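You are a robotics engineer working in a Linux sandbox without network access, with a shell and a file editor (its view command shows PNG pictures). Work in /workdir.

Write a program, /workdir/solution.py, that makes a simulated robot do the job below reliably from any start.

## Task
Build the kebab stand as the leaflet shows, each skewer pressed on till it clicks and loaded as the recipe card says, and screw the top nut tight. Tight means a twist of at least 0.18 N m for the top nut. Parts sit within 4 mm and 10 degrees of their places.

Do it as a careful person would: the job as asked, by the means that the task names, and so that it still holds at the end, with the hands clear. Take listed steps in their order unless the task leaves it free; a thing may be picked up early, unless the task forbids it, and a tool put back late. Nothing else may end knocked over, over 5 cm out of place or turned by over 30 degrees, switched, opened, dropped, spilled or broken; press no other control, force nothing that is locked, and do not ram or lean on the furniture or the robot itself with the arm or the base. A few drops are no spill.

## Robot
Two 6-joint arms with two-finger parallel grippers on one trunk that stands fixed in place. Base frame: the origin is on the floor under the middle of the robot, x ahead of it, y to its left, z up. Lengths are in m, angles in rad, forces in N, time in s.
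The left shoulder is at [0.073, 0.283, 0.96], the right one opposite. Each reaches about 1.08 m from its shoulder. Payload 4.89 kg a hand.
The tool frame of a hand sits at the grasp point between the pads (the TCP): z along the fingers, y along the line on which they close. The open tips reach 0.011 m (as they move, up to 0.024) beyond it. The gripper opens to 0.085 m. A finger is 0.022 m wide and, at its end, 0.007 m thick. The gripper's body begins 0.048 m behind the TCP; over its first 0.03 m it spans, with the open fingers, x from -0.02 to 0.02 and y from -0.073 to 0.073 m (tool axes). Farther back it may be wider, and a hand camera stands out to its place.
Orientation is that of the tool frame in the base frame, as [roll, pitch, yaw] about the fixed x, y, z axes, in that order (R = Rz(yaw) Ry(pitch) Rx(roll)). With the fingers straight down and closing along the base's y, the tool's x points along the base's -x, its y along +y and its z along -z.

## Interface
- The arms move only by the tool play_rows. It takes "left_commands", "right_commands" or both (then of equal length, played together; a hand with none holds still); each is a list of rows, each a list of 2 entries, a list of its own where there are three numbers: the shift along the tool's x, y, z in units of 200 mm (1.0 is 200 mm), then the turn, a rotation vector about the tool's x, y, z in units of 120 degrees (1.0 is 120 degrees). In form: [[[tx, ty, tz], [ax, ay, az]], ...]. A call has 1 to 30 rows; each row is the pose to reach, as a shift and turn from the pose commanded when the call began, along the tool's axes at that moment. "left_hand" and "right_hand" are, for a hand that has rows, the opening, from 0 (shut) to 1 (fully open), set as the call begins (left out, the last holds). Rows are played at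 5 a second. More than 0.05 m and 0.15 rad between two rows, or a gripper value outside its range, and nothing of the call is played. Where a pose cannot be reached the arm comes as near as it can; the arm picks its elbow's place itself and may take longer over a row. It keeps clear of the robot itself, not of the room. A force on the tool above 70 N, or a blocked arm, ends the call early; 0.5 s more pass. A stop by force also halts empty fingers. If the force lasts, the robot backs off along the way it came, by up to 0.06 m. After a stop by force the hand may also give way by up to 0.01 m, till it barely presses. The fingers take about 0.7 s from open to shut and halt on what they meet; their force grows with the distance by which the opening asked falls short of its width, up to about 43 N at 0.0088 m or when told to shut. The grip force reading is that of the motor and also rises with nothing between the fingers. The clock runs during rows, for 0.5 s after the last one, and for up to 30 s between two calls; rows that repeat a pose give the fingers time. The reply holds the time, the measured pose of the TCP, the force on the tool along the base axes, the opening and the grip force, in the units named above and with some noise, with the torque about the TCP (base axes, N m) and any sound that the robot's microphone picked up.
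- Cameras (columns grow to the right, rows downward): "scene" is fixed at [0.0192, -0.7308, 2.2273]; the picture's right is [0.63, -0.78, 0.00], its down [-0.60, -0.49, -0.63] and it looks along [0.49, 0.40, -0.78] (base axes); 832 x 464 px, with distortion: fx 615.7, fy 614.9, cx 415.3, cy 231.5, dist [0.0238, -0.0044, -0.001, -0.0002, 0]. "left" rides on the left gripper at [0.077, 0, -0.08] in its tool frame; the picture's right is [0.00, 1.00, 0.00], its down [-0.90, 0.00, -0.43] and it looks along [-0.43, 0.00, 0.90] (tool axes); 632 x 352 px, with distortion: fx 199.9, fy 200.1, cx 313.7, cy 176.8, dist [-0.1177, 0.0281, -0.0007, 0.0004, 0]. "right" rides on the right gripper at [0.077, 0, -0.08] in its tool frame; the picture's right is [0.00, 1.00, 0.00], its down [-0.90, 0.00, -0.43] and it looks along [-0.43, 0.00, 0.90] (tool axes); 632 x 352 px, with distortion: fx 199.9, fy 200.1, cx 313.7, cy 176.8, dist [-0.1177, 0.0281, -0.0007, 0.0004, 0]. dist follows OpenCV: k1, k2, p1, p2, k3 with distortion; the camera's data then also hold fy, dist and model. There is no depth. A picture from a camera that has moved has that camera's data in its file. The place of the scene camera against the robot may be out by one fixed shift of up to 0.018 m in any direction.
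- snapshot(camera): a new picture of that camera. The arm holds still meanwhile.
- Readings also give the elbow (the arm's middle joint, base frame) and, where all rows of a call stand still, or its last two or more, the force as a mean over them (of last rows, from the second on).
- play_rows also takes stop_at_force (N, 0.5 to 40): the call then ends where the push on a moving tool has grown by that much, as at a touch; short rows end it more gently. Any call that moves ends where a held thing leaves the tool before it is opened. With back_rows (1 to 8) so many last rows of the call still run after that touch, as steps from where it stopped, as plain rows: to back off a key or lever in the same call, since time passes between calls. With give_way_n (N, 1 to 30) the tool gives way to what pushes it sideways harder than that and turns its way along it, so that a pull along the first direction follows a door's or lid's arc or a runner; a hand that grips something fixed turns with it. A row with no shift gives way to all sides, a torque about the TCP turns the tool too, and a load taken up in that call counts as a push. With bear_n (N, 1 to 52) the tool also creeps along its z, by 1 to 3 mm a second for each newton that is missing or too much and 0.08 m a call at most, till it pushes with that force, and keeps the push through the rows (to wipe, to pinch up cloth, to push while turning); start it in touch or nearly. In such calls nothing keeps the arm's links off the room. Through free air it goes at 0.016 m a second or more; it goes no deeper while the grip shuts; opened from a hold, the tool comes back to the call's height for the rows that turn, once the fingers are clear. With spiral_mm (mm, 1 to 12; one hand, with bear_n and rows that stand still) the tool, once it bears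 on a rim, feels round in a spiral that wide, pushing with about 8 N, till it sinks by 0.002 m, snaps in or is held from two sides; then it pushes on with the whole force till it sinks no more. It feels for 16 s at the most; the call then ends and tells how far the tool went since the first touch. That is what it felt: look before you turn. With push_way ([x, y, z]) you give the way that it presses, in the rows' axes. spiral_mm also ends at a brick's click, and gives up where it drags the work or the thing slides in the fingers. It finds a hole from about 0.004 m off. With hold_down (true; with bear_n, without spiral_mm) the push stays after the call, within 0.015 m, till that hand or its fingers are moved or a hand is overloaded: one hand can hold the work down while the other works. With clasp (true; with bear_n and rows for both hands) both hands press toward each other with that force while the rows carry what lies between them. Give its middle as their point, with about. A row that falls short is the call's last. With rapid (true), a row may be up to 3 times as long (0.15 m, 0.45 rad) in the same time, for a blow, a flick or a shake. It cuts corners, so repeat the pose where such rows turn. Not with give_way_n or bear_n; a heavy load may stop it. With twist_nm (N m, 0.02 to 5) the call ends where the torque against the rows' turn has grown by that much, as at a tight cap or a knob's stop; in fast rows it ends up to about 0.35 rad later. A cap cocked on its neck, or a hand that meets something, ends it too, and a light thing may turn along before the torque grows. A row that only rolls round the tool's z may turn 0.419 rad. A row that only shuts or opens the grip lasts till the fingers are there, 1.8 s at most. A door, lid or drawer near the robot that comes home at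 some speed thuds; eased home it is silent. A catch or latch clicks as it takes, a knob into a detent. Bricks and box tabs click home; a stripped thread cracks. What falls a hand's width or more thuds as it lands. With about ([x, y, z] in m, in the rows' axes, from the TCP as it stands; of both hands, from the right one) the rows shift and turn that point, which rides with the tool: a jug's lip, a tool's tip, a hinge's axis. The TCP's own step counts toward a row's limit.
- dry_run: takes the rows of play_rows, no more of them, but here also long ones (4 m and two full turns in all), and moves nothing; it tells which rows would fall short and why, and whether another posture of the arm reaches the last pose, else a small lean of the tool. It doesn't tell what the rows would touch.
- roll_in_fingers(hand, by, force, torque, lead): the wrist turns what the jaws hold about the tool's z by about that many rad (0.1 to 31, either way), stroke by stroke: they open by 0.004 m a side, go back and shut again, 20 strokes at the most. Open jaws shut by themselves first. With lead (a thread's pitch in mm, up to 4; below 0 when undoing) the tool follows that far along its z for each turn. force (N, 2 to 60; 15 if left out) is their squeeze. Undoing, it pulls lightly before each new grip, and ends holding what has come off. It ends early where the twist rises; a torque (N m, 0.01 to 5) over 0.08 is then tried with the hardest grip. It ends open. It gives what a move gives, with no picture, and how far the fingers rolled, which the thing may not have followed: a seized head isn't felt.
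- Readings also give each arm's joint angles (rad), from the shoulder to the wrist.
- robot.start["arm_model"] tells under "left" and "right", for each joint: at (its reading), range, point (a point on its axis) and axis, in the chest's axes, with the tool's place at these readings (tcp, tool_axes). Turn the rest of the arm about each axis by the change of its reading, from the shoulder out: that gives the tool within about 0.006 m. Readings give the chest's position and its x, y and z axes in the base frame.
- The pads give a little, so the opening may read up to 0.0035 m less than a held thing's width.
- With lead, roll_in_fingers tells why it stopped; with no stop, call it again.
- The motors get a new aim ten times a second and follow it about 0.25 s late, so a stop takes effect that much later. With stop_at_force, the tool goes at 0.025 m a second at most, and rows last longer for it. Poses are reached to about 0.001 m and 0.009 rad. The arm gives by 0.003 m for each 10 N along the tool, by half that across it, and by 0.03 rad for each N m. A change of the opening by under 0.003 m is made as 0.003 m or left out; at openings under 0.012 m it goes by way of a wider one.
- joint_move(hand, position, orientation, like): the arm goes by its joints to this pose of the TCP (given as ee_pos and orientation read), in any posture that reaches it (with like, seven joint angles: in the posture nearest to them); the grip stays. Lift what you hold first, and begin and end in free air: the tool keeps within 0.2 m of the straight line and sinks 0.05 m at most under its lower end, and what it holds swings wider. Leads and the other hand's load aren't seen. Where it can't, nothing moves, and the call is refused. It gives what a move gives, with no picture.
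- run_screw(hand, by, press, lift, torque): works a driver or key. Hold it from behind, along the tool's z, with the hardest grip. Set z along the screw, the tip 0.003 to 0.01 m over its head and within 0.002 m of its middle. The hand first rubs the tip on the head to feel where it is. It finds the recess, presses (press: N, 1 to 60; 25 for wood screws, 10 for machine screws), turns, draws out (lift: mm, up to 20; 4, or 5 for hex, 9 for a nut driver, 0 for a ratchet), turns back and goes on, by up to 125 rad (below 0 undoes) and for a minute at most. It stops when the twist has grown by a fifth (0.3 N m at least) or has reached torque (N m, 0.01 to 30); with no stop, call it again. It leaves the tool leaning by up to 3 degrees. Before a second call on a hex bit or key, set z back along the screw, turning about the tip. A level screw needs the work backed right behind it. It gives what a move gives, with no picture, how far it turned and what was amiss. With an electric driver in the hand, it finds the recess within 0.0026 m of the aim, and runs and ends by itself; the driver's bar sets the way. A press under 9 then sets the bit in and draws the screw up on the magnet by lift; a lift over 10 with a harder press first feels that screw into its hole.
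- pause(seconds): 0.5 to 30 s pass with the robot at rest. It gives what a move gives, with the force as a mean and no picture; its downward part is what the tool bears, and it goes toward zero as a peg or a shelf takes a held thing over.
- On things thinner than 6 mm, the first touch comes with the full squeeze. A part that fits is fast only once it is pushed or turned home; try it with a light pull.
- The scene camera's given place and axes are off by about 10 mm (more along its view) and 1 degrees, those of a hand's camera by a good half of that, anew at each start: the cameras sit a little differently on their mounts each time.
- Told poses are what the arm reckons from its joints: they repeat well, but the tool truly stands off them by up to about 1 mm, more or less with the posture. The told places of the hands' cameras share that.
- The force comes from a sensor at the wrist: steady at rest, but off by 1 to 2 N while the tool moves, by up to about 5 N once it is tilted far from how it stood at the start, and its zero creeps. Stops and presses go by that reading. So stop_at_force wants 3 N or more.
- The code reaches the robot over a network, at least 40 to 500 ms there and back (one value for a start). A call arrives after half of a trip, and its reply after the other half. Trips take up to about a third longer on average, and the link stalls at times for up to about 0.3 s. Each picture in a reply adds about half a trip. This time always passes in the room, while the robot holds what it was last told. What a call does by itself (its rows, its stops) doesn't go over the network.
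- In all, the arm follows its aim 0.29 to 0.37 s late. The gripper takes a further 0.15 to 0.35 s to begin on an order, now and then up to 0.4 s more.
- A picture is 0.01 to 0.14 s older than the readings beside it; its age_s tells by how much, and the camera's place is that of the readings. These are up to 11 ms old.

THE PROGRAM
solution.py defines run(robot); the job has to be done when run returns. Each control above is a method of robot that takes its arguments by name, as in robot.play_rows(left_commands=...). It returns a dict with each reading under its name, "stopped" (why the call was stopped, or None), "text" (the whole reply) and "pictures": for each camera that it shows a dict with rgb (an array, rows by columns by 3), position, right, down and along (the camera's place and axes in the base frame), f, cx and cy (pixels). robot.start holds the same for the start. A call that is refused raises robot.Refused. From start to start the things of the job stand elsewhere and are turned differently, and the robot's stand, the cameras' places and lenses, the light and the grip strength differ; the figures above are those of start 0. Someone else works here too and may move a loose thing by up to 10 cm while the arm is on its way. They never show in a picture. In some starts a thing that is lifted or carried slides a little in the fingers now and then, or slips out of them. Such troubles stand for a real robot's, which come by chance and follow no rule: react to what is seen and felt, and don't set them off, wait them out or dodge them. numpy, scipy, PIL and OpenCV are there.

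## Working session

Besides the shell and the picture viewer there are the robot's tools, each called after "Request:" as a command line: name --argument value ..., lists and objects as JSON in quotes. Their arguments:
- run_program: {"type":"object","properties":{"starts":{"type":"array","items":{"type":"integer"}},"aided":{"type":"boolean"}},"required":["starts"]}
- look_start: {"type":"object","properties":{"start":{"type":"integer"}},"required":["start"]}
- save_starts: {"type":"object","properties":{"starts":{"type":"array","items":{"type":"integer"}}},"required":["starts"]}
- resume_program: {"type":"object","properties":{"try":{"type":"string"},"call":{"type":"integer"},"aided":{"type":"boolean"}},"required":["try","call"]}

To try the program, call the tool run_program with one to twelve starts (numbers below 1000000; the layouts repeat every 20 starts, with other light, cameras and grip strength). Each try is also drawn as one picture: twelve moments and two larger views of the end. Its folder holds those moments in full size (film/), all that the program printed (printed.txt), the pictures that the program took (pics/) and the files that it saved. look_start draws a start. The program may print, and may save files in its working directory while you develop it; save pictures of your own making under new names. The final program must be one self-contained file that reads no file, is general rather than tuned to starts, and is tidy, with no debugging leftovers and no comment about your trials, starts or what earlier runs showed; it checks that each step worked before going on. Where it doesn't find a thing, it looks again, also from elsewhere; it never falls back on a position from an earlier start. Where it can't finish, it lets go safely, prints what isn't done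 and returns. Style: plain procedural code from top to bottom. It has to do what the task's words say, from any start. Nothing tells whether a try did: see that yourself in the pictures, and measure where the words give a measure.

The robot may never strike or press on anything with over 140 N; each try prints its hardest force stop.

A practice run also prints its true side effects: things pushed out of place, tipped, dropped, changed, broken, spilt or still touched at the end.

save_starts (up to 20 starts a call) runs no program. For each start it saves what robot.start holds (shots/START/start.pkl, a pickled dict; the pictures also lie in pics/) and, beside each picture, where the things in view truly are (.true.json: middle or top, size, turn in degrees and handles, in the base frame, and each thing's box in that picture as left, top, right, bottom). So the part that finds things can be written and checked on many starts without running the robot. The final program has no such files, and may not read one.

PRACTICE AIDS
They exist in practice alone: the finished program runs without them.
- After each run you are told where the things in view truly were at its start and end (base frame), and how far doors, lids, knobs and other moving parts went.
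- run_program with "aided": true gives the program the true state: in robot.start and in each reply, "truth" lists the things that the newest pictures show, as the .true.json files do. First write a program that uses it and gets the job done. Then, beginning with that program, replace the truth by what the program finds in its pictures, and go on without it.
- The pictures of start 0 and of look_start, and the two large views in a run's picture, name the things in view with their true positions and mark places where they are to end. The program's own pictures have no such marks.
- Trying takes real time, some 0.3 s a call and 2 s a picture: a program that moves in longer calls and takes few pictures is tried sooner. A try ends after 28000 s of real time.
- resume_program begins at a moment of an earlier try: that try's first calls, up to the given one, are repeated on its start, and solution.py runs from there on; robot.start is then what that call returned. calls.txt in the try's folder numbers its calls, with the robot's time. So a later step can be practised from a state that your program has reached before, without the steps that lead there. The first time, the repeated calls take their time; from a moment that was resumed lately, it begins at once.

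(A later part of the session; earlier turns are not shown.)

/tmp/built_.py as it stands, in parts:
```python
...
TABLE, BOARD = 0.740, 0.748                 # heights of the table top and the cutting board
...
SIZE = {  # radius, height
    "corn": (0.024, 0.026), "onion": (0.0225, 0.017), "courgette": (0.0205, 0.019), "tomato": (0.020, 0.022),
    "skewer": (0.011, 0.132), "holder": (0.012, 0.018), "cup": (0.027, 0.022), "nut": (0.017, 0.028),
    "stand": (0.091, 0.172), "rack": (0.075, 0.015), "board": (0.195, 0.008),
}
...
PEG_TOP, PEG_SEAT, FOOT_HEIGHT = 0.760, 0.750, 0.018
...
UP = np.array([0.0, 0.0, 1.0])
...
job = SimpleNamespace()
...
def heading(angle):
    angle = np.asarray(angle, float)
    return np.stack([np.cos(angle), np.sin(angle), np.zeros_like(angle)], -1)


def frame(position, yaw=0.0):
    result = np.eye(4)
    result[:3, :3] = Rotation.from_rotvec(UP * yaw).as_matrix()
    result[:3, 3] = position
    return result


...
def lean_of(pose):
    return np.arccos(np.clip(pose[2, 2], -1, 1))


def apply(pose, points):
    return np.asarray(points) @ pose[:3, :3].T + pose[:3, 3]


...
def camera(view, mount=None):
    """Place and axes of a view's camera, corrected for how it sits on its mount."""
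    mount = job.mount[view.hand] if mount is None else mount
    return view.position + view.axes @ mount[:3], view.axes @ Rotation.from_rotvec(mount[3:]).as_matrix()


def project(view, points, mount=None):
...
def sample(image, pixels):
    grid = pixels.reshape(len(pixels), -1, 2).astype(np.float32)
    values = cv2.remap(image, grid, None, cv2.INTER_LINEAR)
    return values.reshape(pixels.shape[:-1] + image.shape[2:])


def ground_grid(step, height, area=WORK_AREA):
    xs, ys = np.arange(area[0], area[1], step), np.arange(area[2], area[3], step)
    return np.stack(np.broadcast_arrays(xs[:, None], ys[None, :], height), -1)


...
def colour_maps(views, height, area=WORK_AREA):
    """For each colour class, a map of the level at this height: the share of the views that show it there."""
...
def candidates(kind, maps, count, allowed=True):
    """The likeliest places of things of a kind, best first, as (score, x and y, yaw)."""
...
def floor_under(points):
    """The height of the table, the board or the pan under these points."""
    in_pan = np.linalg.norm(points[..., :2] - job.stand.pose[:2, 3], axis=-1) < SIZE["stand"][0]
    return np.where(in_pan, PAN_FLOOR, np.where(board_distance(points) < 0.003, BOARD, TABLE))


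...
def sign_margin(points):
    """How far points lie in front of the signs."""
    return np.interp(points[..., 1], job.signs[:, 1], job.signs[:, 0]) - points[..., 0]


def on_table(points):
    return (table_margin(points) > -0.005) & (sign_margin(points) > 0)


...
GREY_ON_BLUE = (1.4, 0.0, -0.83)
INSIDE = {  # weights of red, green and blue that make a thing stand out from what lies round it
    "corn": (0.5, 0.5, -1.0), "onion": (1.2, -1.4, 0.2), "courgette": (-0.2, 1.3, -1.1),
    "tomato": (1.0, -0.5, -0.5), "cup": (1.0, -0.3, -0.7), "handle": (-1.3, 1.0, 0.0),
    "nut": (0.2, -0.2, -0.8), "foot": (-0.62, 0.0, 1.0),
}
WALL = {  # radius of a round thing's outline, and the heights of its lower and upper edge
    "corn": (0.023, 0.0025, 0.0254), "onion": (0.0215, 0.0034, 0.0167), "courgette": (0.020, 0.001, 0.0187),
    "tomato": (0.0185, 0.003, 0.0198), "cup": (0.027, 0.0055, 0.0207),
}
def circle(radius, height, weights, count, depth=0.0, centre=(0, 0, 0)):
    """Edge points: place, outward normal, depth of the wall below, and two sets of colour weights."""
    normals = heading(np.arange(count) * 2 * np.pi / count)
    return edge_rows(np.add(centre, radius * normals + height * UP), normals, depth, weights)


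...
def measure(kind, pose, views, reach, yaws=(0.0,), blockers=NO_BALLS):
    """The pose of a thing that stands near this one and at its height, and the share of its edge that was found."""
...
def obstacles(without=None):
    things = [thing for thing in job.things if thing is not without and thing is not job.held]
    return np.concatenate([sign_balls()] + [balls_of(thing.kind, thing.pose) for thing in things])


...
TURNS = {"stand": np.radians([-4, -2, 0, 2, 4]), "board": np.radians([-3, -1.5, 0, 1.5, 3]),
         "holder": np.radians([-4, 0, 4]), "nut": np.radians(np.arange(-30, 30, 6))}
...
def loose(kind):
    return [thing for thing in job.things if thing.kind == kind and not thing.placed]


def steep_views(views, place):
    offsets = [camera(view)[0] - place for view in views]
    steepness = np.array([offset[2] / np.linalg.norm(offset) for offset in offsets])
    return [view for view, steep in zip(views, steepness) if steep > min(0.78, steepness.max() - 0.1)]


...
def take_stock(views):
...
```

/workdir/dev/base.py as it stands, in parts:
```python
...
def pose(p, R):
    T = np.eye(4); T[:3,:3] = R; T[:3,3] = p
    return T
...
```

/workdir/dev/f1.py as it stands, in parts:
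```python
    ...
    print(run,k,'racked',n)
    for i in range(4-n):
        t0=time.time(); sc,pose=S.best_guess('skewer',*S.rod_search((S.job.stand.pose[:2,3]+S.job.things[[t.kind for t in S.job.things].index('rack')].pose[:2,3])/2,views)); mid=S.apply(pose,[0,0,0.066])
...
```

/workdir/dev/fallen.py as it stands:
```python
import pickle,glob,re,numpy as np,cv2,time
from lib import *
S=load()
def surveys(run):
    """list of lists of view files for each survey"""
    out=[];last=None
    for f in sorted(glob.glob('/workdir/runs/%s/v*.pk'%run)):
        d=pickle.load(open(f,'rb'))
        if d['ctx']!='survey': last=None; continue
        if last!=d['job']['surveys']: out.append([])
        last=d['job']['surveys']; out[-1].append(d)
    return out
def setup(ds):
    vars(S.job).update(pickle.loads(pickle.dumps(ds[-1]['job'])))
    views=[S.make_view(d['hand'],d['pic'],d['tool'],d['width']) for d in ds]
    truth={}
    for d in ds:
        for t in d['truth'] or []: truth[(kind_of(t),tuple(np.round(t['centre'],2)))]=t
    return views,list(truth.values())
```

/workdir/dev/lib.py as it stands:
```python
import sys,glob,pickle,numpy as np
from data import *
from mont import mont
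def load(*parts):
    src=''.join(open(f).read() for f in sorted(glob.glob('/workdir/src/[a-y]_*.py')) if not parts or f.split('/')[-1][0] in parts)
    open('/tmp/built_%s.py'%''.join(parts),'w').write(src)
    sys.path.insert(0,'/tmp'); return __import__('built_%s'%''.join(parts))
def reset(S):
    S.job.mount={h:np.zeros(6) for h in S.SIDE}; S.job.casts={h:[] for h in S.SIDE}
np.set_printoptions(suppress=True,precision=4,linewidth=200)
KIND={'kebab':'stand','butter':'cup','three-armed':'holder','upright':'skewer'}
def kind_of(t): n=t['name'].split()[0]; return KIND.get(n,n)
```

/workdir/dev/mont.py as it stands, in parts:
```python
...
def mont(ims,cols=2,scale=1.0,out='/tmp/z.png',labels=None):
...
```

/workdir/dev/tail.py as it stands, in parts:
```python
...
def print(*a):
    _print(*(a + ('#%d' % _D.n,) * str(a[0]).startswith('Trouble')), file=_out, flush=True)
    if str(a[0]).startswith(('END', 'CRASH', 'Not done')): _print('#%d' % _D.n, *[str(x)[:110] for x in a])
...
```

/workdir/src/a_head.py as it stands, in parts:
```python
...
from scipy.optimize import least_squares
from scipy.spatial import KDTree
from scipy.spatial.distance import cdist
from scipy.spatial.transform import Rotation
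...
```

View /tmp/z.png

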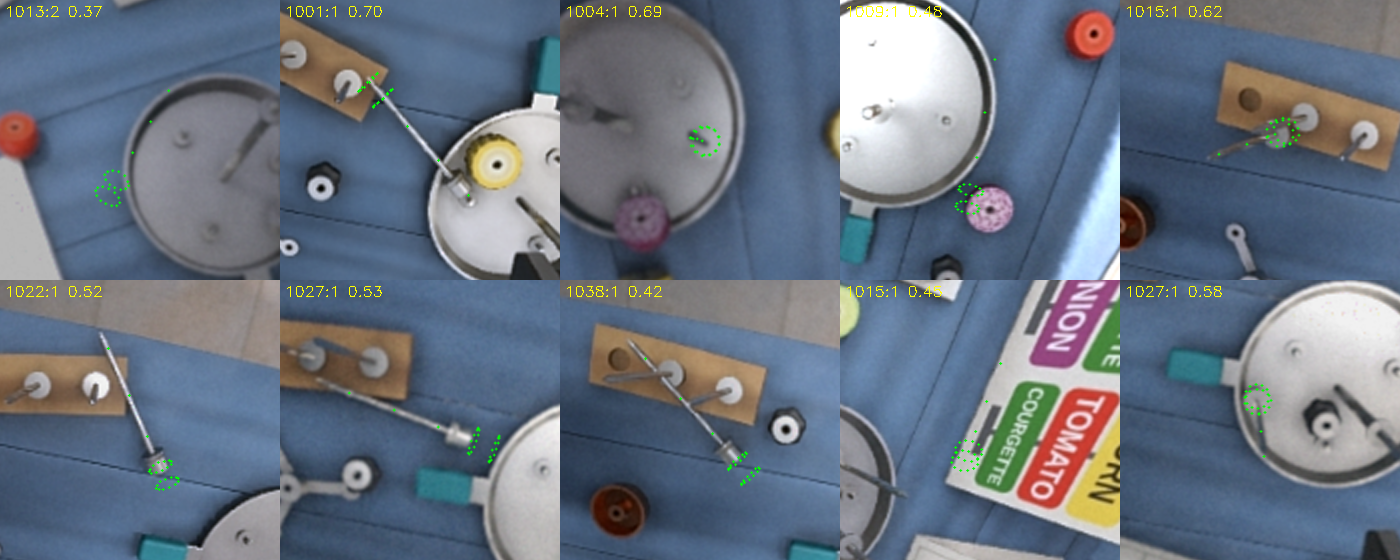

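```bash
cd /workdir; cat > src/d_fallen.py <<'E'


# ---------------------------------------------------------------- finding things that have fallen

END_RADII = {"skewer": (0.011, 0.001), "nut": (0.012, 0.017)}       # at the underside and the top, where they differ
DRUM = dict(WALL, skewer=(0.011, 0.0, FOOT_HEIGHT), nut=(0.017, 0.016, 0.028))      # the part that is looked for


def unit(vectors):
    return vectors / np.maximum(np.linalg.norm(vectors, axis=-1, keepdims=True), 1e-9)


def axis_frame(position, axis):
    """A frame with this axis for its z; it leans the way of its yaw."""
    result = frame(position, np.arctan2(axis[1], axis[0]))
    result[:3, :3] = result[:3, :3] @ Rotation.from_rotvec([0, np.arccos(unit(axis)[2]), 0]).as_matrix()
    return result


def floor_gap(kind, bases, axes):
    """How far things at these places and with these axes are above what lies under them."""
    downhill = unit(axes * axes[..., 2:] - UP)
    radii = END_RADII.get(kind, (SIZE[kind][0] - 0.001,) * 2)
    lowest = [bases + height * axes + radius * downhill for height, radius in zip((0, SIZE[kind][1]), radii)]
    return np.minimum(*[points[..., 2] - floor_under(points) for points in lowest])


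def weighed(views, weights):
    """Copies of these views whose pictures are a weighted sum of red, green and blue."""
    images = [cv2.GaussianBlur(view.rgb @ np.float32(weights), (0, 0), 0.7) for view in views]
    return [SimpleNamespace(**vars(view), image=image) for view, image in zip(views, images)]


def mean_over(views, cue, points, *arguments):
    """The mean of a cue at these points over the views that show them; near views count more."""
    total, weights = 0, 8
    for view in views:
        sight = points - camera(view)[0]
        weight = sample(view.mask, project(view, points)) / np.sum(sight ** 2, -1)
        if weight.any():
            total, weights = total + weight * cue(view, sight, points, *arguments), weights + weight
    return total / weights


def rod_cue(view, sight, points, ways):
    """How much these points look like a part of a rod that runs one of these ways."""
    middle, ridge = sample(view.image, project(view, points)), 0
    for way in ways:
        aside = 0.0055 * unit(np.cross(way, sight))
        left, right = (sample(view.image, project(view, points + side * aside)) for side in (-1, 1))
        ridge = np.maximum(ridge, abs(2 * middle - left - right) - 1.2 * abs(left - right) - 0.01)
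    return np.tanh(ridge / 0.08)


def drum_cue(view, sight, bases, axes, kind):
    """How well the outlines of things at these places and with these axes stand out."""
    radius, low, high = DRUM[kind]
    first, turns = unit(np.cross(sight, [0.6, 0.8, 0])), heading(np.arange(24) * np.pi / 12)
    outward = turns[:, :1] * first + turns[:, 1:2] * unit(np.cross(sight, first))
    along = np.sum(outward * axes, -1, keepdims=True)
    rim = bases + np.where(along > 0, high, low) * axes + radius * unit(outward - along * axes)
    inner, outer = ([sample(view.image, project(view, rim + side * step * outward)) for step in (0.0012, 0.004)]
                    for side in (-1, 1))
    contrast = np.tanh(np.subtract(inner, outer) / 0.08)
    return np.mean(abs(contrast) if kind == "skewer" else contrast, (0, -1))[:, None]


def rod_search(place, views):
    """Guesses at a skewer round this place, from thin lines that were not there at first, and their judge."""
    now, at_first, balls = weighed(views, GREY_ON_BLUE), weighed(job.first_views, GREY_ON_BLUE), obstacles()
    known = KDTree(np.column_stack([balls[:, :3], np.sqrt(0.02 ** 2 - (balls[:, 3] + 0.003) ** 2)]))

    def novelty(cue, points, *arguments):
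        free = known.query(np.insert(points, 3, 0, -1), distance_upper_bound=0.02)[0] > 0.02
        return free * on_table(points) * np.subtract(*[mean_over(some, cue, points, *arguments) for some in (now, at_first)])

    def judge(bases, axes):
        bases, axes = bases[:, None], axes[:, None]
        rod = novelty(rod_cue, bases + np.arange(0.02, 0.145, 0.006)[:, None] * axes, [axes])
        foot = novelty(drum_cue, bases, axes, "skewer")[:, 0]
        return rod[:, :-2].mean(1) - 0.1 * rod[:, -2:].mean(1) + 0.5 * foot - (axes[:, 0, 2] < -0.35)

    area = np.repeat(place, 2) + [-0.25, 0.25, -0.25, 0.25]
    grid = np.array([ground_grid(0.003, TABLE + height, area) for height in 0.004 + 0.0012 * np.arange(8) ** 2])
    shown = np.array([novelty(rod_cue, level, [*heading(np.arange(4) * np.pi / 4), UP]) for level in grid])
    peaks = shown == ndimage.maximum_filter(shown, (1, 3, 3))
    seeds = grid[peaks][np.argsort(-shown[peaks])[:170]]
    first, second = np.nonzero(abs(cdist(seeds, seeds) - 0.06) < 0.035)
    axes = unit(seeds[second] - seeds[first])
    return seeds[first] - np.random.uniform(0.015, 0.06, (len(first), 1)) * axes, axes, judge


def lump_search(kind, place, views):
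    """Guesses at a piece of food or the nut near this place, and their judge."""
    views, axes = weighed(views, INSIDE[kind]), unit(np.random.normal(size=(3000, 3)))
    bases = np.append(place, TABLE) + np.random.uniform(-0.015, 0.015, (3000, 3)) - np.mean(DRUM[kind][1:]) * axes
    bases -= floor_gap(kind, bases, axes)[:, None] * UP
    return bases, axes, lambda bases, axes: mean_over(views, drum_cue, bases[:, None], axes[:, None], kind)[:, 0]


def best_guess(kind, bases, axes, judge):
    """Improve guesses at a thing that rests on the floor by trial and error. Returns the best one's score and pose."""
    height = SIZE[kind][1]
    for spread in 0.004 * 0.8 ** np.arange(14):
        gap = floor_gap(kind, bases, axes)
        scores = judge(bases, axes) - np.maximum(10 * (gap - 0.002), -40 * (gap + 0.001)).clip(0)
        best = np.argsort(-scores)[:20]
        found = scores[best[0]], axis_frame(bases[best[0]], axes[best[0]])
        noise = spread * np.random.normal(size=(7, 25, len(best))) * (np.arange(25) > 0)[:, None]
        lower, upper = (bases[best] + end * height * axes[best] + np.moveaxis(noise[3 * end:3 * end + 3], 0, -1) / 2 for end in (0, 1))
        axes = unit(upper - lower).reshape(-1, 3)
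        bases = (lower + upper).reshape(-1, 3) / 2 + (height / 0.05 * noise[6].reshape(-1, 1) - height / 2) * axes
    return found
E
cd dev; OMP_NUM_THREADS=1 python3 f1.py 034_start1013:2 036_start1001:1 036_start1004:1 036_start1009:1 036_start1015:1 036_start1022:1 036_start1027:1 036_start1038:1 035_start1015:1 035_start1027:1
```

```text
034_start1013 2 racked 2
   score 0.59 mid [ 0.868 -0.175  0.808] lean 27 err [112.3 208.6  -2.8] true tilt 0 11.2s 
   score 0.27 mid [ 0.876 -0.176  0.811] lean 25 err [119.5 208.2  -0.5] true tilt 0 11.1s EXTRA
036_start1001 1 racked 2
   score 0.71 mid [ 0.74  -0.225  0.76 ] lean 88 err [ 32.9  67.6 -51.2] true tilt 0 15.8s 
   score 0.66 mid [ 0.734 -0.128  0.802] lean 41 err [ 27.2 164.5  -9.4] true tilt 0 15.3s EXTRA
036_start1004 1 racked 2
   score 0.71 mid [0.689 0.008 0.812] lean 2 err [-0.1 -1.1  1.9] true tilt 0 12.2s 
   score 0.38 mid [0.755 0.063 0.763] lean 104 err [ 66.   54.5 -47.3] true tilt 0 12.6s EXTRA
036_start1009 1 racked 2
   score 0.45 mid [ 0.823 -0.234  0.8  ] lean 40 err [218.2 111.1 -10.6] true tilt 0 11.2s 
   score 0.45 mid [ 0.607 -0.394  0.805] lean 17 err [ 7.5  1.1 -5.5] true tilt 0 11.5s EXTRA
036_start1015 1 racked 2
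   score 0.47 mid [ 0.9   -0.124  0.795] lean 53 err [185.9 183.7 -16.1] true tilt 0 13.5s 
   score 0.48 mid [ 0.908 -0.096  0.793] lean 52 err [194.4 212.1 -18. ] true tilt 0 13.4s EXTRA
036_start1022 1 racked 2
   score 0.68 mid [ 0.707 -0.255  0.757] lean 87 err [  9.5  34.7 -54.5] true tilt 0 14.4s 
   score 0.41 mid [ 0.709 -0.255  0.749] lean 91 err [ 11.   35.3 -62. ] true tilt 0 14.1s EXTRA
036_start1027 1 racked 2
   score 0.59 mid [ 0.687 -0.349  0.749] lean 96 err [ 1.6  3.4 -4.6] true tilt 87 12.3s 
   score 0.42 mid [ 0.685 -0.351  0.756] lean 101 err [0.3 0.8 1.5] true tilt 87 11.9s EXTRA
036_start1038 1 racked 2
   score 0.48 mid [ 0.726 -0.287  0.809] lean 9 err [24.9 58.8 -2.4] true tilt 0 13.9s 
   score 0.45 mid [ 0.718 -0.384  0.758] lean 84 err [ 0.2 -1.9 -3.5] true tilt 78 14.1s EXTRA
035_start1015 1 racked 2
   score 0.51 mid [ 0.932 -0.127  0.812] lean 0 err [218.2 179.7   0.7] true tilt 0 11.6s 
   score 0.46 mid [ 0.738 -0.086  0.764] lean 109 err [ 24.4 220.9 -46.8] true tilt 0 11.3s EXTRA
035_start1027 1 racked 2
   score 0.55 mid [ 0.643 -0.083  0.802] lean 33 err [-112.4  161.3   -8.1] true tilt 0 13.5s 
   score 0.42 mid [ 0.759 -0.225  0.781] lean 65 err [  4.1  19.1 -28.8] true tilt 0 13.7s EXTRA
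```

View /tmp/z.png

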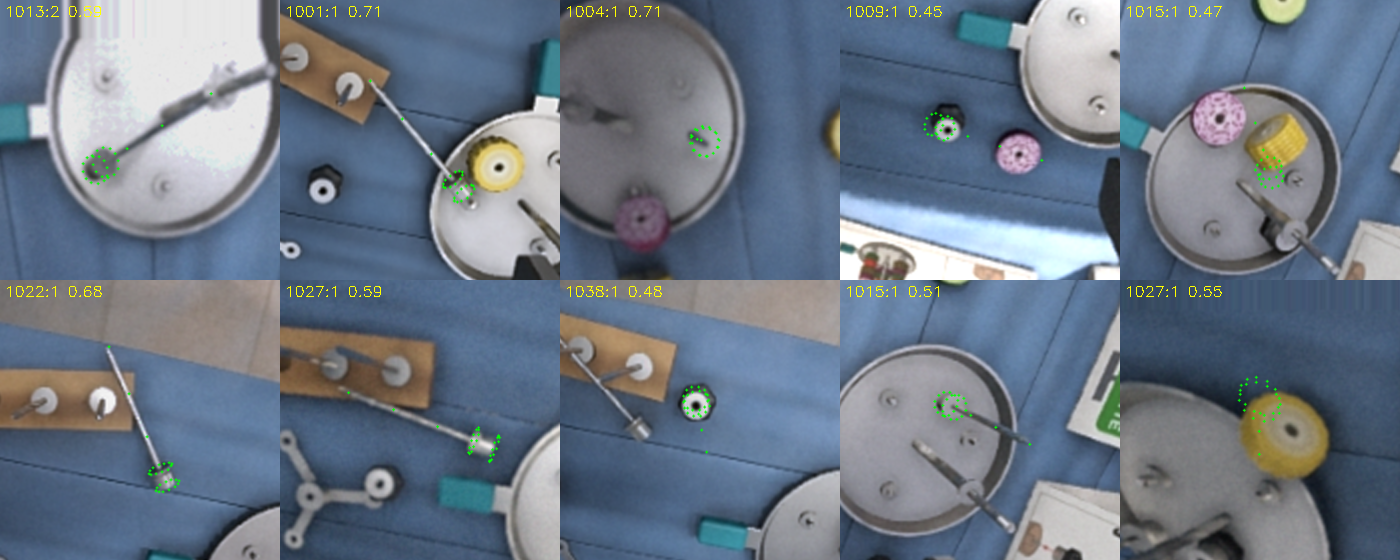

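```bash
cd /workdir; python3 - <<'E'
p='/workdir/src/d_fallen.py'; s=open(p).read()
a=s.index("def rod_search"); b=s.index("def lump_search"); c=s.index("def best_guess")
s=s[:a]+'''def rod_search(place, views):
    """Guesses at a skewer round this place, from thin lines that were not there at first, and their judge."""
    now, at_first = weighed(views, GREY_ON_BLUE), weighed(job.first_views, GREY_ON_BLUE)
    others = [thing.pose[:2, 3] for thing in job.things if thing.kind == "skewer"]

    def novelty(cue, points, *arguments):
        change = mean_over(now, cue, points, *arguments) - mean_over(at_first, cue, points, *arguments)
        apart = np.all([np.linalg.norm(points[..., :2] - other, axis=-1) > 0.007 for other in others], 0)
        return change * apart * (sign_margin(points) > 0)

    def judge(bases, axes):
        bases, axes = bases[:, None], axes[:, None]
        rod = novelty(rod_cue, bases + np.linspace(0.021, 0.129, 18)[:, None] * axes, [axes])
        rod = np.sqrt(rod.reshape(-1, 6, 3).mean(2).clip(0)).mean(1) ** 2
        return rod * (0.7 + novelty(drum_cue, bases, axes, "skewer")[:, 0]) * (axes[:, 0, 2] > -0.35)

    area = np.repeat(place, 2) + [-0.25, 0.25, -0.25, 0.25]
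    grid = np.array([ground_grid(0.003, TABLE + height, area) for height in 0.004 + 0.0012 * np.arange(9) ** 2])
    shown = np.array([novelty(rod_cue, level, [*heading(np.arange(4) * np.pi / 4), UP]) for level in grid])
    peaks = shown == ndimage.maximum_filter(shown, (1, 3, 3))
    seeds = grid[peaks][np.argsort(-shown[peaks])[:170]]
    first, second = np.nonzero(abs(cdist(seeds, seeds) - 0.06) < 0.04)
    axes = unit(seeds[second] - seeds[first])
    return seeds[first] - np.random.uniform(0.015, 0.06, (len(first), 1)) * axes, axes, judge


'''+s[b:c]+'''def best_guess(kind, bases, axes, judge):
    """Improve guesses at a thing that rests on the floor by trial and error. Returns the best one's score and pose."""
    half, child = SIZE[kind][1] / 2, np.arange(30)[:, None, None]
    for spread in 0.003 * 0.85 ** np.arange(16):
        gap = floor_gap(kind, bases, axes)
        scores = judge(bases, axes) / (1 + np.maximum(20 * (gap - 0.002), -100 * (gap + 0.001)).clip(0))
        best = np.argsort(-scores)[:20]
        found = scores[best[0]], axis_frame(bases[best[0]], axes[best[0]])
        noise = spread * (child > 0) * np.random.normal(size=(len(child), len(best), 7))
        middles = bases[best] + (half + 50 * half * noise[..., 6:]) * axes[best] + noise[..., :3] / 2
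        axes = unit(np.where(child < 25, half, -half) * axes[best] + noise[..., 3:6] / 2)
        bases, axes = (middles - half * axes).reshape(-1, 3), axes.reshape(-1, 3)
    return found
'''
open(p,'w').write(s)
p='/workdir/src/a_head.py'; s=open(p).read()
s=s.replace("from scipy.spatial import KDTree\n","")
open(p,'w').write(s)
p='/workdir/dev/f1.py'; s=open(p).read()
s=s.replace("for i in range(4-n):","for i in range(3-n):")
open(p,'w').write(s)
E
cd dev; OMP_NUM_THREADS=1 python3 f1.py 034_start1013:2 036_start1001:1 036_start1004:1 036_start1009:1 036_start1015:1 036_start1022:1 036_start1027:1 036_start1038:1 035_start1015:1 035_start1027:1 034_start1013:3 034_start1013:4 034_start1013:5 034_start1013:9 036_start1001:2 | grep -v racked
```

```text
   score 0.42 mid [ 0.868 -0.176  0.807] lean 27 err [111.8 208.3  -3.6] true tilt 0 12.3s 
   score 0.56 mid [ 0.749 -0.213  0.76 ] lean 87 err [ 42.1  79.8 -51.5] true tilt 0 17.7s 
   score 0.53 mid [0.689 0.008 0.809] lean 2 err [-0.2 -0.8 -0.5] true tilt 0 13.7s 
   score 0.34 mid [ 0.62  -0.281  0.806] lean 15 err [14.9 63.5 -5. ] true tilt 0 13.9s 
   score 0.42 mid [ 0.726 -0.377  0.815] lean 1 err [ 11.5 -69.1   4.4] true tilt 0 13.6s 
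   score 0.43 mid [ 0.707 -0.255  0.756] lean 86 err [  8.9  34.9 -55.3] true tilt 0 15.7s 
   score 0.33 mid [ 0.692 -0.314  0.756] lean 104 err [ 7.1 37.6  1.7] true tilt 87 14.2s 
   score 0.37 mid [ 0.718 -0.292  0.812] lean 6 err [17.4 54.3  1.1] true tilt 0 14.3s 
   score 0.38 mid [ 0.932 -0.128  0.812] lean 1 err [218.1 179.5   0.6] true tilt 0 12.9s 
   score 0.42 mid [ 0.655 -0.066  0.801] lean 31 err [-100.   177.8   -8.6] true tilt 0 14.2s 
   score 0.40 mid [ 0.868 -0.177  0.807] lean 27 err [-30.8  33.4  -9.2] true tilt 0 14.5s 
   score 0.39 mid [ 0.87  -0.177  0.808] lean 26 err [-29.1  33.2  -7.9] true tilt 0 12.9s 
   score 0.40 mid [ 0.868 -0.176  0.808] lean 27 err [-30.9  34.   -8.2] true tilt 0 12.9s 
   score 0.41 mid [ 0.868 -0.176  0.807] lean 27 err [-31.   33.7  -9.1] true tilt 0 14.2s 
   score 0.61 mid [ 0.74  -0.227  0.76 ] lean 89 err [ 32.7  66.1 -51.2] true tilt 0 17.2s 
```

View /tmp/z.png

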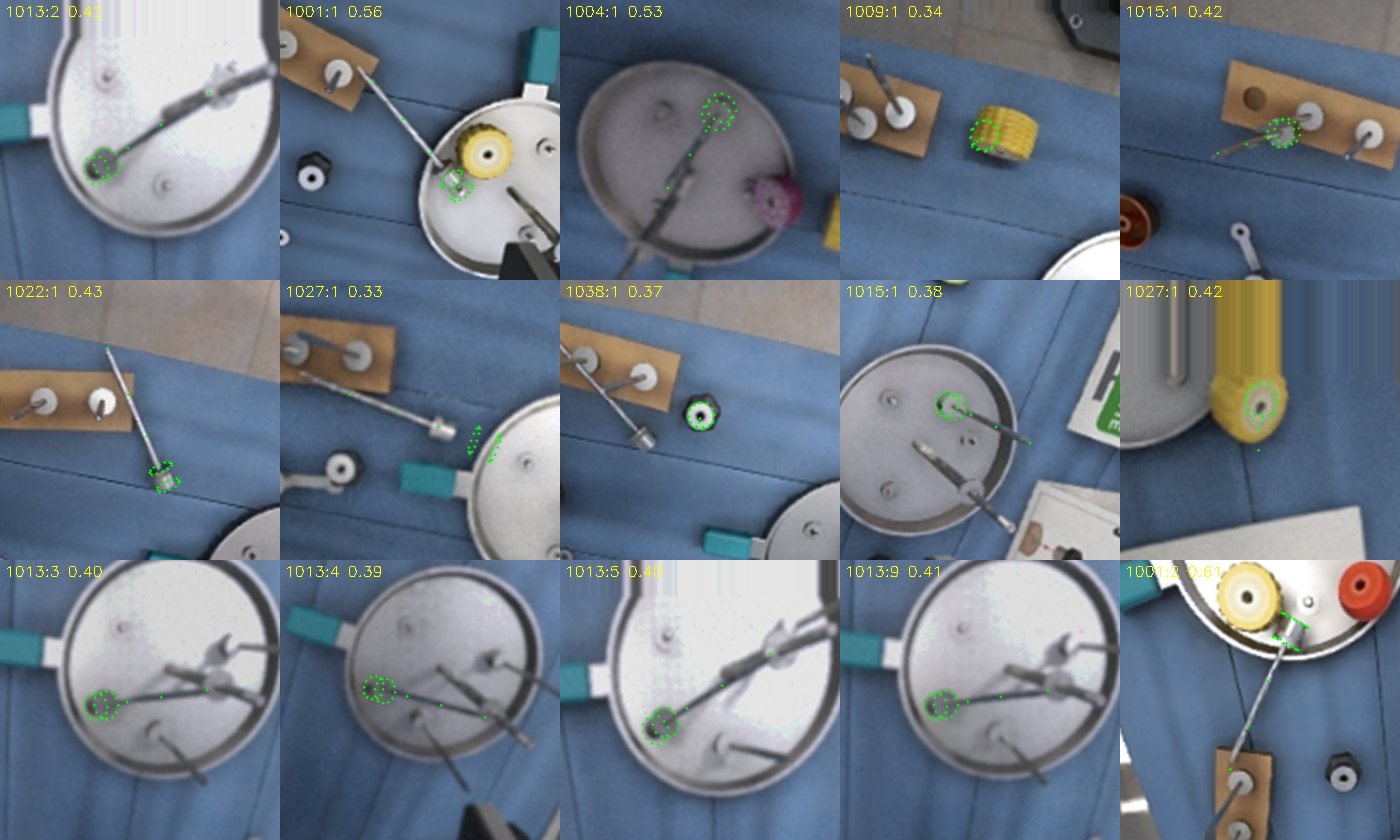

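```bash
cd /workdir; python3 - <<'E'
p='/workdir/src/d_fallen.py'; s=open(p).read()
a=s.index("def rod_cue"); b=s.index("def drum_cue")
s=s[:a]+'''def bar_cue(view, sight, points, ways, inner, outer):
    """How much these points look like the middle of a bar between these half widths that runs one of these ways."""
    cue = 0
    for way in ways:
        aside = np.cross(way, unit(sight))
        left, *middle, right = (sample(view.image, project(view, points + offset * unit(aside)))
                                for offset in (-outer, -inner, inner, outer))
        ridge = abs(sum(middle) - left - right) - 1.2 * abs(left - right) - 0.01
        cue = np.maximum(cue, np.tanh(ridge / 0.1) * np.minimum(2 * np.linalg.norm(aside, axis=-1), 1))
    return cue


'''+s[b:]
s=s.replace('''        rod = novelty(rod_cue, bases + np.linspace(0.021, 0.129, 18)[:, None] * axes, [axes])
        rod = np.sqrt(rod.reshape(-1, 6, 3).mean(2).clip(0)).mean(1) ** 2
        return rod * (0.7 + novelty(drum_cue, bases, axes, "skewer")[:, 0]) * (axes[:, 0, 2] > -0.35)
''','''        rod = novelty(bar_cue, bases + np.linspace(0.021, 0.129, 18)[:, None] * axes, [axes], 0.0005, 0.0055)
        foot = novelty(bar_cue, bases + np.array([-0.005, 0.003, 0.009, 0.015])[:, None] * axes, [axes], 0.005, 0.016)
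        return rod.mean(1).clip(0) * (0.5 + foot @ [-0.15, 0.35, 0.3, 0.35]) * (axes[:, 0, 2] > -0.35)
''')
s=s.replace("novelty(rod_cue, level, [*heading(np.arange(4) * np.pi / 4), UP])","novelty(bar_cue, level, [*heading(np.arange(4) * np.pi / 4), UP], 0.0005, 0.0055)")
s=s.replace('''        change = mean_over(now, cue, points, *arguments) - mean_over(at_first, cue, points, *arguments)
        apart = np.all([np.linalg.norm(points[..., :2] - other, axis=-1) > 0.007 for other in others], 0)
''','''        change = mean_over(now, cue, points, *arguments) - mean_over(at_first, cue, points, *arguments)
        apart = np.all([np.linalg.norm(points[..., :2] - other, axis=-1) > 0.005 for other in others], 0)
''')
s=s.replace("weight = sample(view.mask, project(view, points)) / np.sum(sight ** 2, -1)","weight = sample(view.mask, project(view, points)) / np.maximum(np.sum(sight ** 2, -1), 0.06)")
open(p,'w').write(s)
E
cd dev; OMP_NUM_THREADS=1 python3 f1.py 034_start1013:2 036_start1001:1 036_start1004:1 036_start1009:1 036_start1015:1 036_start1022:1 036_start1027:1 036_start1038:1 035_start1015:1 035_start1027:1 034_start1013:3 034_start1013:4 036_start1038:2 036_start1027:2 036_start1001:2 | grep -v racked
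```

```text
   score 0.36 mid [ 0.867 -0.176  0.806] lean 28 err [111.1 208.   -4.6] true tilt 0 18.9s 
   score 0.46 mid [ 0.76  -0.199  0.762] lean 82 err [ 53.   93.8 -48.8] true tilt 0 25.0s 
   score 0.19 mid [0.689 0.009 0.809] lean 1 err [-0.2 -0.4 -0.7] true tilt 0 20.9s 
   score 0.25 mid [ 0.843 -0.226  0.763] lean 81 err [238.1 118.6 -48.4] true tilt 0 21.1s 
   score 0.22 mid [ 0.725 -0.378  0.817] lean 3 err [ 11.2 -69.5   5.7] true tilt 0 21.3s 
   score 0.62 mid [ 0.709 -0.255  0.756] lean 87 err [ 10.7  35.3 -54.6] true tilt 0 22.7s 
   score 0.47 mid [ 0.688 -0.346  0.75 ] lean 98 err [ 2.6  6.5 -3.9] true tilt 87 18.5s 
   score 0.37 mid [ 0.72  -0.381  0.758] lean 86 err [ 1.8  0.5 -4. ] true tilt 78 23.7s 
   score 0.28 mid [ 0.932 -0.127  0.809] lean 2 err [217.6 179.8  -1.7] true tilt 0 20.9s 
   score 0.24 mid [ 0.757 -0.246  0.811] lean 9 err [ 1.8 -2.   0.6] true tilt 0 21.5s 
   score 0.33 mid [ 0.868 -0.177  0.807] lean 28 err [-31.4  33.   -9.4] true tilt 0 22.2s 
   score 0.32 mid [ 0.869 -0.177  0.807] lean 27 err [-30.2  33.   -9.2] true tilt 0 20.5s 
   score 0.59 mid [ 0.727 -0.395  0.754] lean 89 err [ 26.2 -49.1 -57. ] true tilt 0 23.2s 
   score 0.58 mid [ 0.727 -0.397  0.754] lean 89 err [ 25.6 -50.9 -57.3] true tilt 0 20.5s 
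   score 0.48 mid [ 0.687 -0.346  0.75 ] lean 98 err [ 35.4  24.  -60.9] true tilt 0 19.0s 
   score 0.47 mid [ 0.687 -0.348  0.75 ] lean 97 err [ 35.1  21.7 -60.6] true tilt 0 20.6s 
   score 0.42 mid [ 0.761 -0.198  0.763] lean 79 err [ 53.6  95.2 -48.2] true tilt 0 23.6s 
```

View /tmp/z.png

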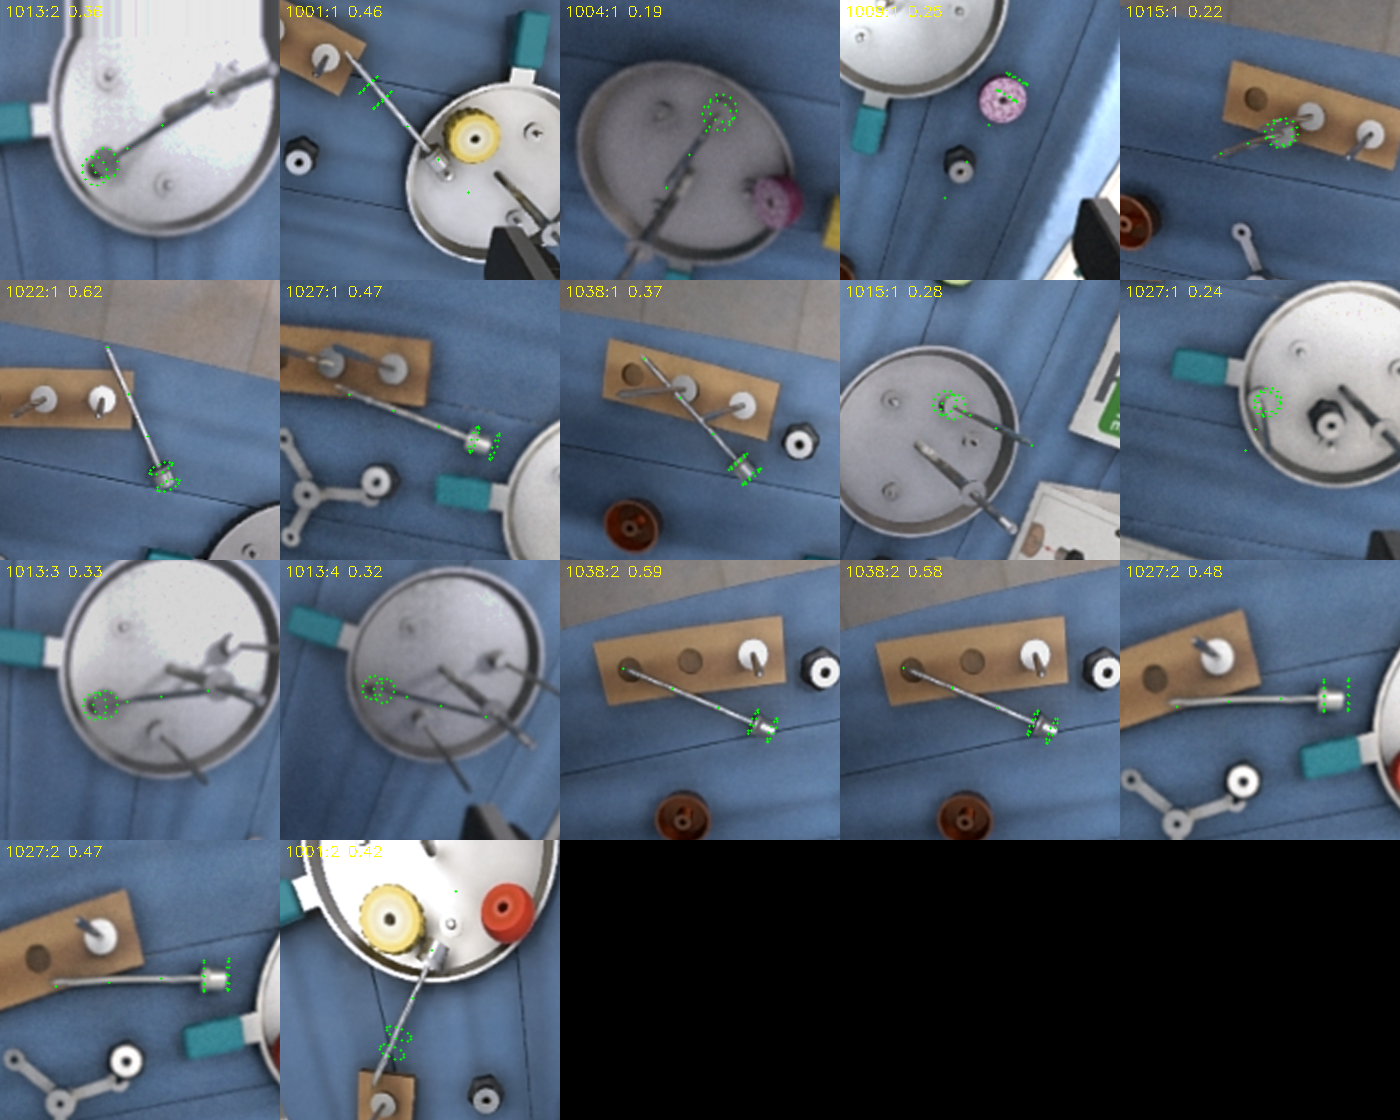

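```bash
cd /workdir; python3 - <<'E'
p='/workdir/src/d_fallen.py'; s=open(p).read()
s=s.replace("cue = np.maximum(cue, np.tanh(ridge / 0.1) * np.minimum(2 * np.linalg.norm(aside, axis=-1), 1))","cue = np.maximum(cue, np.log1p(ridge.clip(0) / 0.05) / 3 * np.minimum(2 * np.linalg.norm(aside, axis=-1), 1))")
s=s.replace('''        foot = novelty(bar_cue, bases + np.array([-0.005, 0.003, 0.009, 0.015])[:, None] * axes, [axes], 0.005, 0.016)
        return rod.mean(1).clip(0) * (0.5 + foot @ [-0.15, 0.35, 0.3, 0.35]) * (axes[:, 0, 2] > -0.35)
''','''        foot = novelty(bar_cue, bases + np.array([-0.005, 0.003, 0.009, 0.015])[:, None] * axes, [axes], 0.007, 0.016)
        foot = foot @ [-0.15, 0.35, 0.3, 0.35] + novelty(drum_cue, bases, axes, "skewer")[:, 0]
        return np.sqrt(rod.clip(0) + 0.01).mean(1) ** 2 * (0.6 + foot) * (axes[:, 0, 2] > -0.35)
''')
s=s.replace("change = mean_over(now, cue, points, *arguments) - mean_over(at_first, cue, points, *arguments)","change = mean_over(now, cue, points, *arguments) - 0.8 * mean_over(at_first, cue, points, *arguments)")
s=s.replace("    now, at_first = weighed(views, GREY_ON_BLUE), weighed(job.first_views, GREY_ON_BLUE)\n","""    now, at_first = (weighed([view for view in some if np.linalg.norm(view.position[:2] - place) < 0.45], GREY_ON_BLUE)
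                     for some in (views, job.first_views))
""")
open(p,'w').write(s)
E
cd dev; OMP_NUM_THREADS=1 python3 f1.py 034_start1013:2 036_start1001:1 036_start1004:1 036_start1009:1 036_start1015:1 036_start1022:1 036_start1027:1 036_start1038:1 035_start1015:1 035_start1027:1 034_start1013:3  036_start1001:2 | grep -v racked
```

```text
   score 0.25 mid [ 0.868 -0.176  0.808] lean 26 err [111.8 208.2  -3.5] true tilt 0 15.9s 
   score 0.35 mid [ 0.74  -0.225  0.76 ] lean 87 err [ 32.9  67.8 -50.8] true tilt 0 26.6s 
   score 0.16 mid [0.689 0.009 0.81 ] lean 1 err [-0.2 -0.4 -0.5] true tilt 0 27.7s 
   score 0.11 mid [ 0.843 -0.227  0.762] lean 82 err [238.2 118.4 -49.1] true tilt 0 22.0s 
   score 0.20 mid [ 0.726 -0.377  0.818] lean 1 err [ 11.6 -68.6   7.1] true tilt 0 21.8s 
   score 0.39 mid [ 0.708 -0.255  0.756] lean 87 err [  9.9  34.7 -54.6] true tilt 0 28.0s 
   score 0.26 mid [ 0.688 -0.308  0.808] lean 17 err [ 3.3 43.7 53.6] true tilt 87 24.9s 
   score 0.17 mid [ 0.72  -0.382  0.758] lean 86 err [ 1.9  0.5 -4. ] true tilt 78 25.4s 
   score 0.17 mid [ 0.932 -0.127  0.812] lean 1 err [218.  179.7   0.5] true tilt 0 21.9s 
   score 0.21 mid [ 0.757 -0.247  0.811] lean 2 err [ 1.7 -3.2  0.5] true tilt 0 24.4s 
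   score 0.22 mid [ 0.869 -0.176  0.808] lean 27 err [-30.2  33.6  -8.3] true tilt 0 25.5s 
   score 0.40 mid [ 0.739 -0.227  0.762] lean 87 err [ 31.8  65.9 -49.5] true tilt 0 32.4s 
```

View /tmp/z.png

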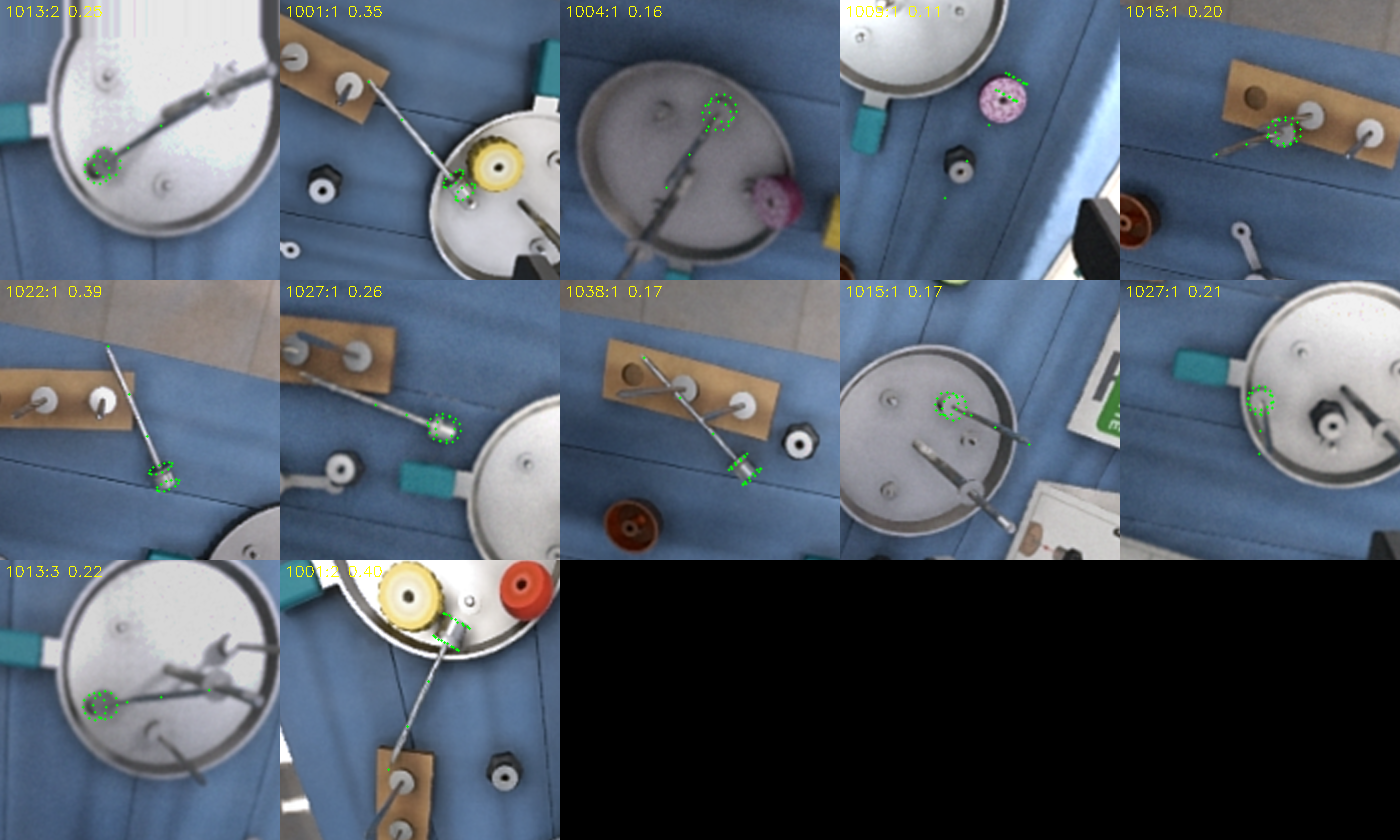

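```bash
cd /workdir/dev; cat > f2.py <<'E'
from fallen import *
import sys
ims=[];lab=[]
for run,k in [a.split(':') for a in sys.argv[1:]]:
    sv=surveys(run); views,truth=setup(sv[int(k)]); S.take_stock(views)
    high=S.colour_maps(views,0.76)
    todo=[(kind_of(t),np.array(t['centre']),t) for t in truth if kind_of(t) in S.FOODS and (24<t['tilt']<160 or np.linalg.norm(np.array(t['centre'][:2])-S.job.stand.pose[:2,3])<0.09)]
    for kind,c,t in todo+[('nut',None,None)]:
        t0=time.time(); res=[]
        allowed=S.on_table(high['grid'])
        for _,place,_ in S.candidates(kind,high,4,allowed):
            if c is not None and np.linalg.norm(place-c[:2])>0.04: continue
            res.append(S.best_guess(kind,*S.lump_search(kind,place,views)))
        if not res: print(run,kind,'NO CANDIDATE',c); continue
        res.sort(key=lambda r:-r[0]); sc,pose=res[0]; mid=S.apply(pose,[0,0,S.SIZE[kind][1]/2])
        flat=[th for th in S.loose(kind) if np.linalg.norm(th.pose[:2,3]-mid[:2])<0.03]
        q=S.measure(kind,flat[0].pose,S.steep_views(views,flat[0].pose[:3,3]),0.004,S.TURNS.get(kind,(0.,)))[1] if flat else -1
        print(run[-4:],kind,'scores',np.round([r[0] for r in res],2),'lean %.0f'%np.degrees(S.lean_of(pose)),'' if t is None else 'true %d err %s'%(t['tilt'],((mid-c)*1000).round(1)),'flat q %.2f'%q,'%.0fs'%(time.time()-t0))
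        v=min([v for v in views if S.sample(v.mask,S.project(v,mid[None,None])).all()] or views,key=lambda v:np.linalg.norm(S.camera(v)[0]-mid))
        im=cv2.resize((v.rgb.clip(0,1)*255).astype(np.uint8),None,fx=3,fy=3,interpolation=cv2.INTER_CUBIC); r,lo,hi=S.DRUM[kind]
        for q in S.project(v,S.apply(pose,np.concatenate([S.circle(r,z,S.DARKER,16)[:,:3] for z in (lo,hi)]+[[[0,0,0]]]))): cv2.circle(im,tuple(((q+0.33)*3).round().astype(int)),1,(0,255,0),-1)
        c=(S.project(v,mid[None])[0]+0.33)*3; ims.append(cv2.getRectSubPix(im,(180,180),(float(c[0]),float(c[1])))); lab.append('%s %s'%(run[-4:],kind[:3]))
mont(ims,8,1.0,labels=lab)
E
OMP_NUM_THREADS=1 timeout 560 python3 f2.py 034_start1003:1 036_start1001:2 036_start1004:3 036_start1009:3 036_start1015:2 036_start1027:2 036_start1038:2 035_start1015:1 035_start1027:1
```

```text
034_start1003 corn NO CANDIDATE [ 0.7   -0.22   0.822]
1003 onion scores [0.23] lean 99 true 0 err [-0.9  3.3  0.8] flat q -1.00 1s
1003 courgette scores [0.23] lean 27 true 0 err [  0.9  -4.  -58.7] flat q -1.00 2s
1003 tomato scores [0.23] lean 82 true 0 err [  1.6  25.5 -34.6] flat q -1.00 1s
1003 courgette scores [0.28] lean 97 true 0 err [ 17.9   2.9 -28.3] flat q -1.00 1s
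1003 tomato scores [0.28] lean 117 true 0 err [ 24.9  -6.8 -47.1] flat q -1.00 1s
1003 corn scores [0.24] lean 117 true 0 err [ 18.8  -9.7 -66.7] flat q -1.00 1s
1003 onion scores [0.25] lean 72 true 0 err [  0.2   4.7 -36.5] flat q -1.00 1s
1003 onion scores [0.23] lean 144 true 0 err [ 13.4  25.8 -78.5] flat q -1.00 1s
1003 courgette scores [0.23] lean 95 true 0 err [ -7.5 -23.  -11.8] flat q -1.00 1s
1003 tomato scores [0.17] lean 112 true 0 err [ 31.    1.4 -74. ] flat q -1.00 2s
1003 corn scores [0.42] lean 56 true 0 err [ 0.4  2.5 -6.8] flat q -1.00 2s
1003 nut scores [0.44 0.27 0.19 0.14] lean 167  flat q -1.00 2s
1001 tomato scores [0.82] lean 145 true 149 err [-0.5  0.1  1.9] flat q -1.00 2s
1001 corn scores [0.82 0.73] lean 175 true 0 err [0.5 0.7 3. ] flat q -1.00 4s
1001 nut scores [0.53 0.49 0.41 0.19] lean 171  flat q 0.46 4s
1004 onion scores [0.73] lean 147 true 37 err [-0.4 -1.1  0.9] flat q -1.00 2s
1004 tomato scores [0.85] lean 147 true 144 err [-0.9  0.1  2.5] flat q -1.00 2s
1004 onion scores [0.64] lean 149 true 154 err [ 0.2 -0.6  2.8] flat q 0.54 2s
1004 tomato scores [0.88] lean 127 true 63 err [ 0.1 -0.2  1.8] flat q 0.40 2s
1004 corn scores [0.84] lean 94 true 90 err [0.1 1.3 1.3] flat q 0.41 2s
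1004 nut scores [0.58 0.41 0.34 0.17] lean 131  flat q 0.98 6s
1009 onion scores [0.65] lean 148 true 153 err [-1.2  0.4  3.4] flat q -1.00 2s
1009 tomato scores [0.79] lean 154 true 180 err [-0.6  2.1  6.2] flat q -1.00 2s
1009 corn scores [0.76] lean 86 true 90 err [-1.4  0.6  0.7] flat q 0.45 1s
1009 nut scores [0.56 0.41 0.39 0.37] lean 173  flat q -1.00 6s
1015 onion scores [0.66] lean 48 true 3 err [1.4 0.  0.5] flat q -1.00 2s
1015 tomato scores [0.76] lean 145 true 153 err [-1.8 -0.9  4.7] flat q -1.00 2s
1015 tomato scores [0.84] lean 153 true 27 err [-0.8 -0.   2.8] flat q 0.99 2s
1015 corn scores [0.75] lean 96 true 90 err [-0.8  0.4  2.2] flat q -1.00 2s
1015 nut scores [0.58 0.41 0.31 0.16] lean 143  flat q -1.00 5s
1027 tomato scores [0.7] lean 154 true 0 err [0.5 0.2 6.1] flat q -1.00 2s
1027 corn scores [0.77] lean 93 true 90 err [0.2 2.7 1.7] flat q -1.00 2s
1027 corn scores [0.79] lean 169 true 0 err [0.5 1.1 4. ] flat q -1.00 2s
1027 nut scores [0.55 0.55 0.46 0.38] lean 117  flat q -1.00 7s
1038 onion scores [0.47] lean 139 true 180 err [ 1.2  1.3 11.9] flat q -1.00 2s
1038 corn scores [0.79] lean 171 true 0 err [-1.3  0.8  4.7] flat q -1.00 2s
1038 tomato scores [0.83] lean 149 true 32 err [-1.4  0.6  3.2] flat q -1.00 2s
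1038 nut scores [0.54 0.5  0.5  0.2 ] lean 134  flat q -1.00 5s
1015 tomato scores [0.9] lean 154 true 27 err [-0.7  0.2  2.7] flat q 1.00 2s
1015 corn scores [0.83] lean 92 true 93 err [-1.5 -0.6  1.4] flat q 0.37 2s
1015 nut scores [0.7  0.62 0.49 0.25] lean 106  flat q 0.82 4s
1027 corn scores [0.85] lean 123 true 61 err [-0.3  2.8  0.7] flat q 0.42 2s
1027 nut scores [0.6  0.42 0.24 0.21] lean 171  flat q -1.00 4s
```

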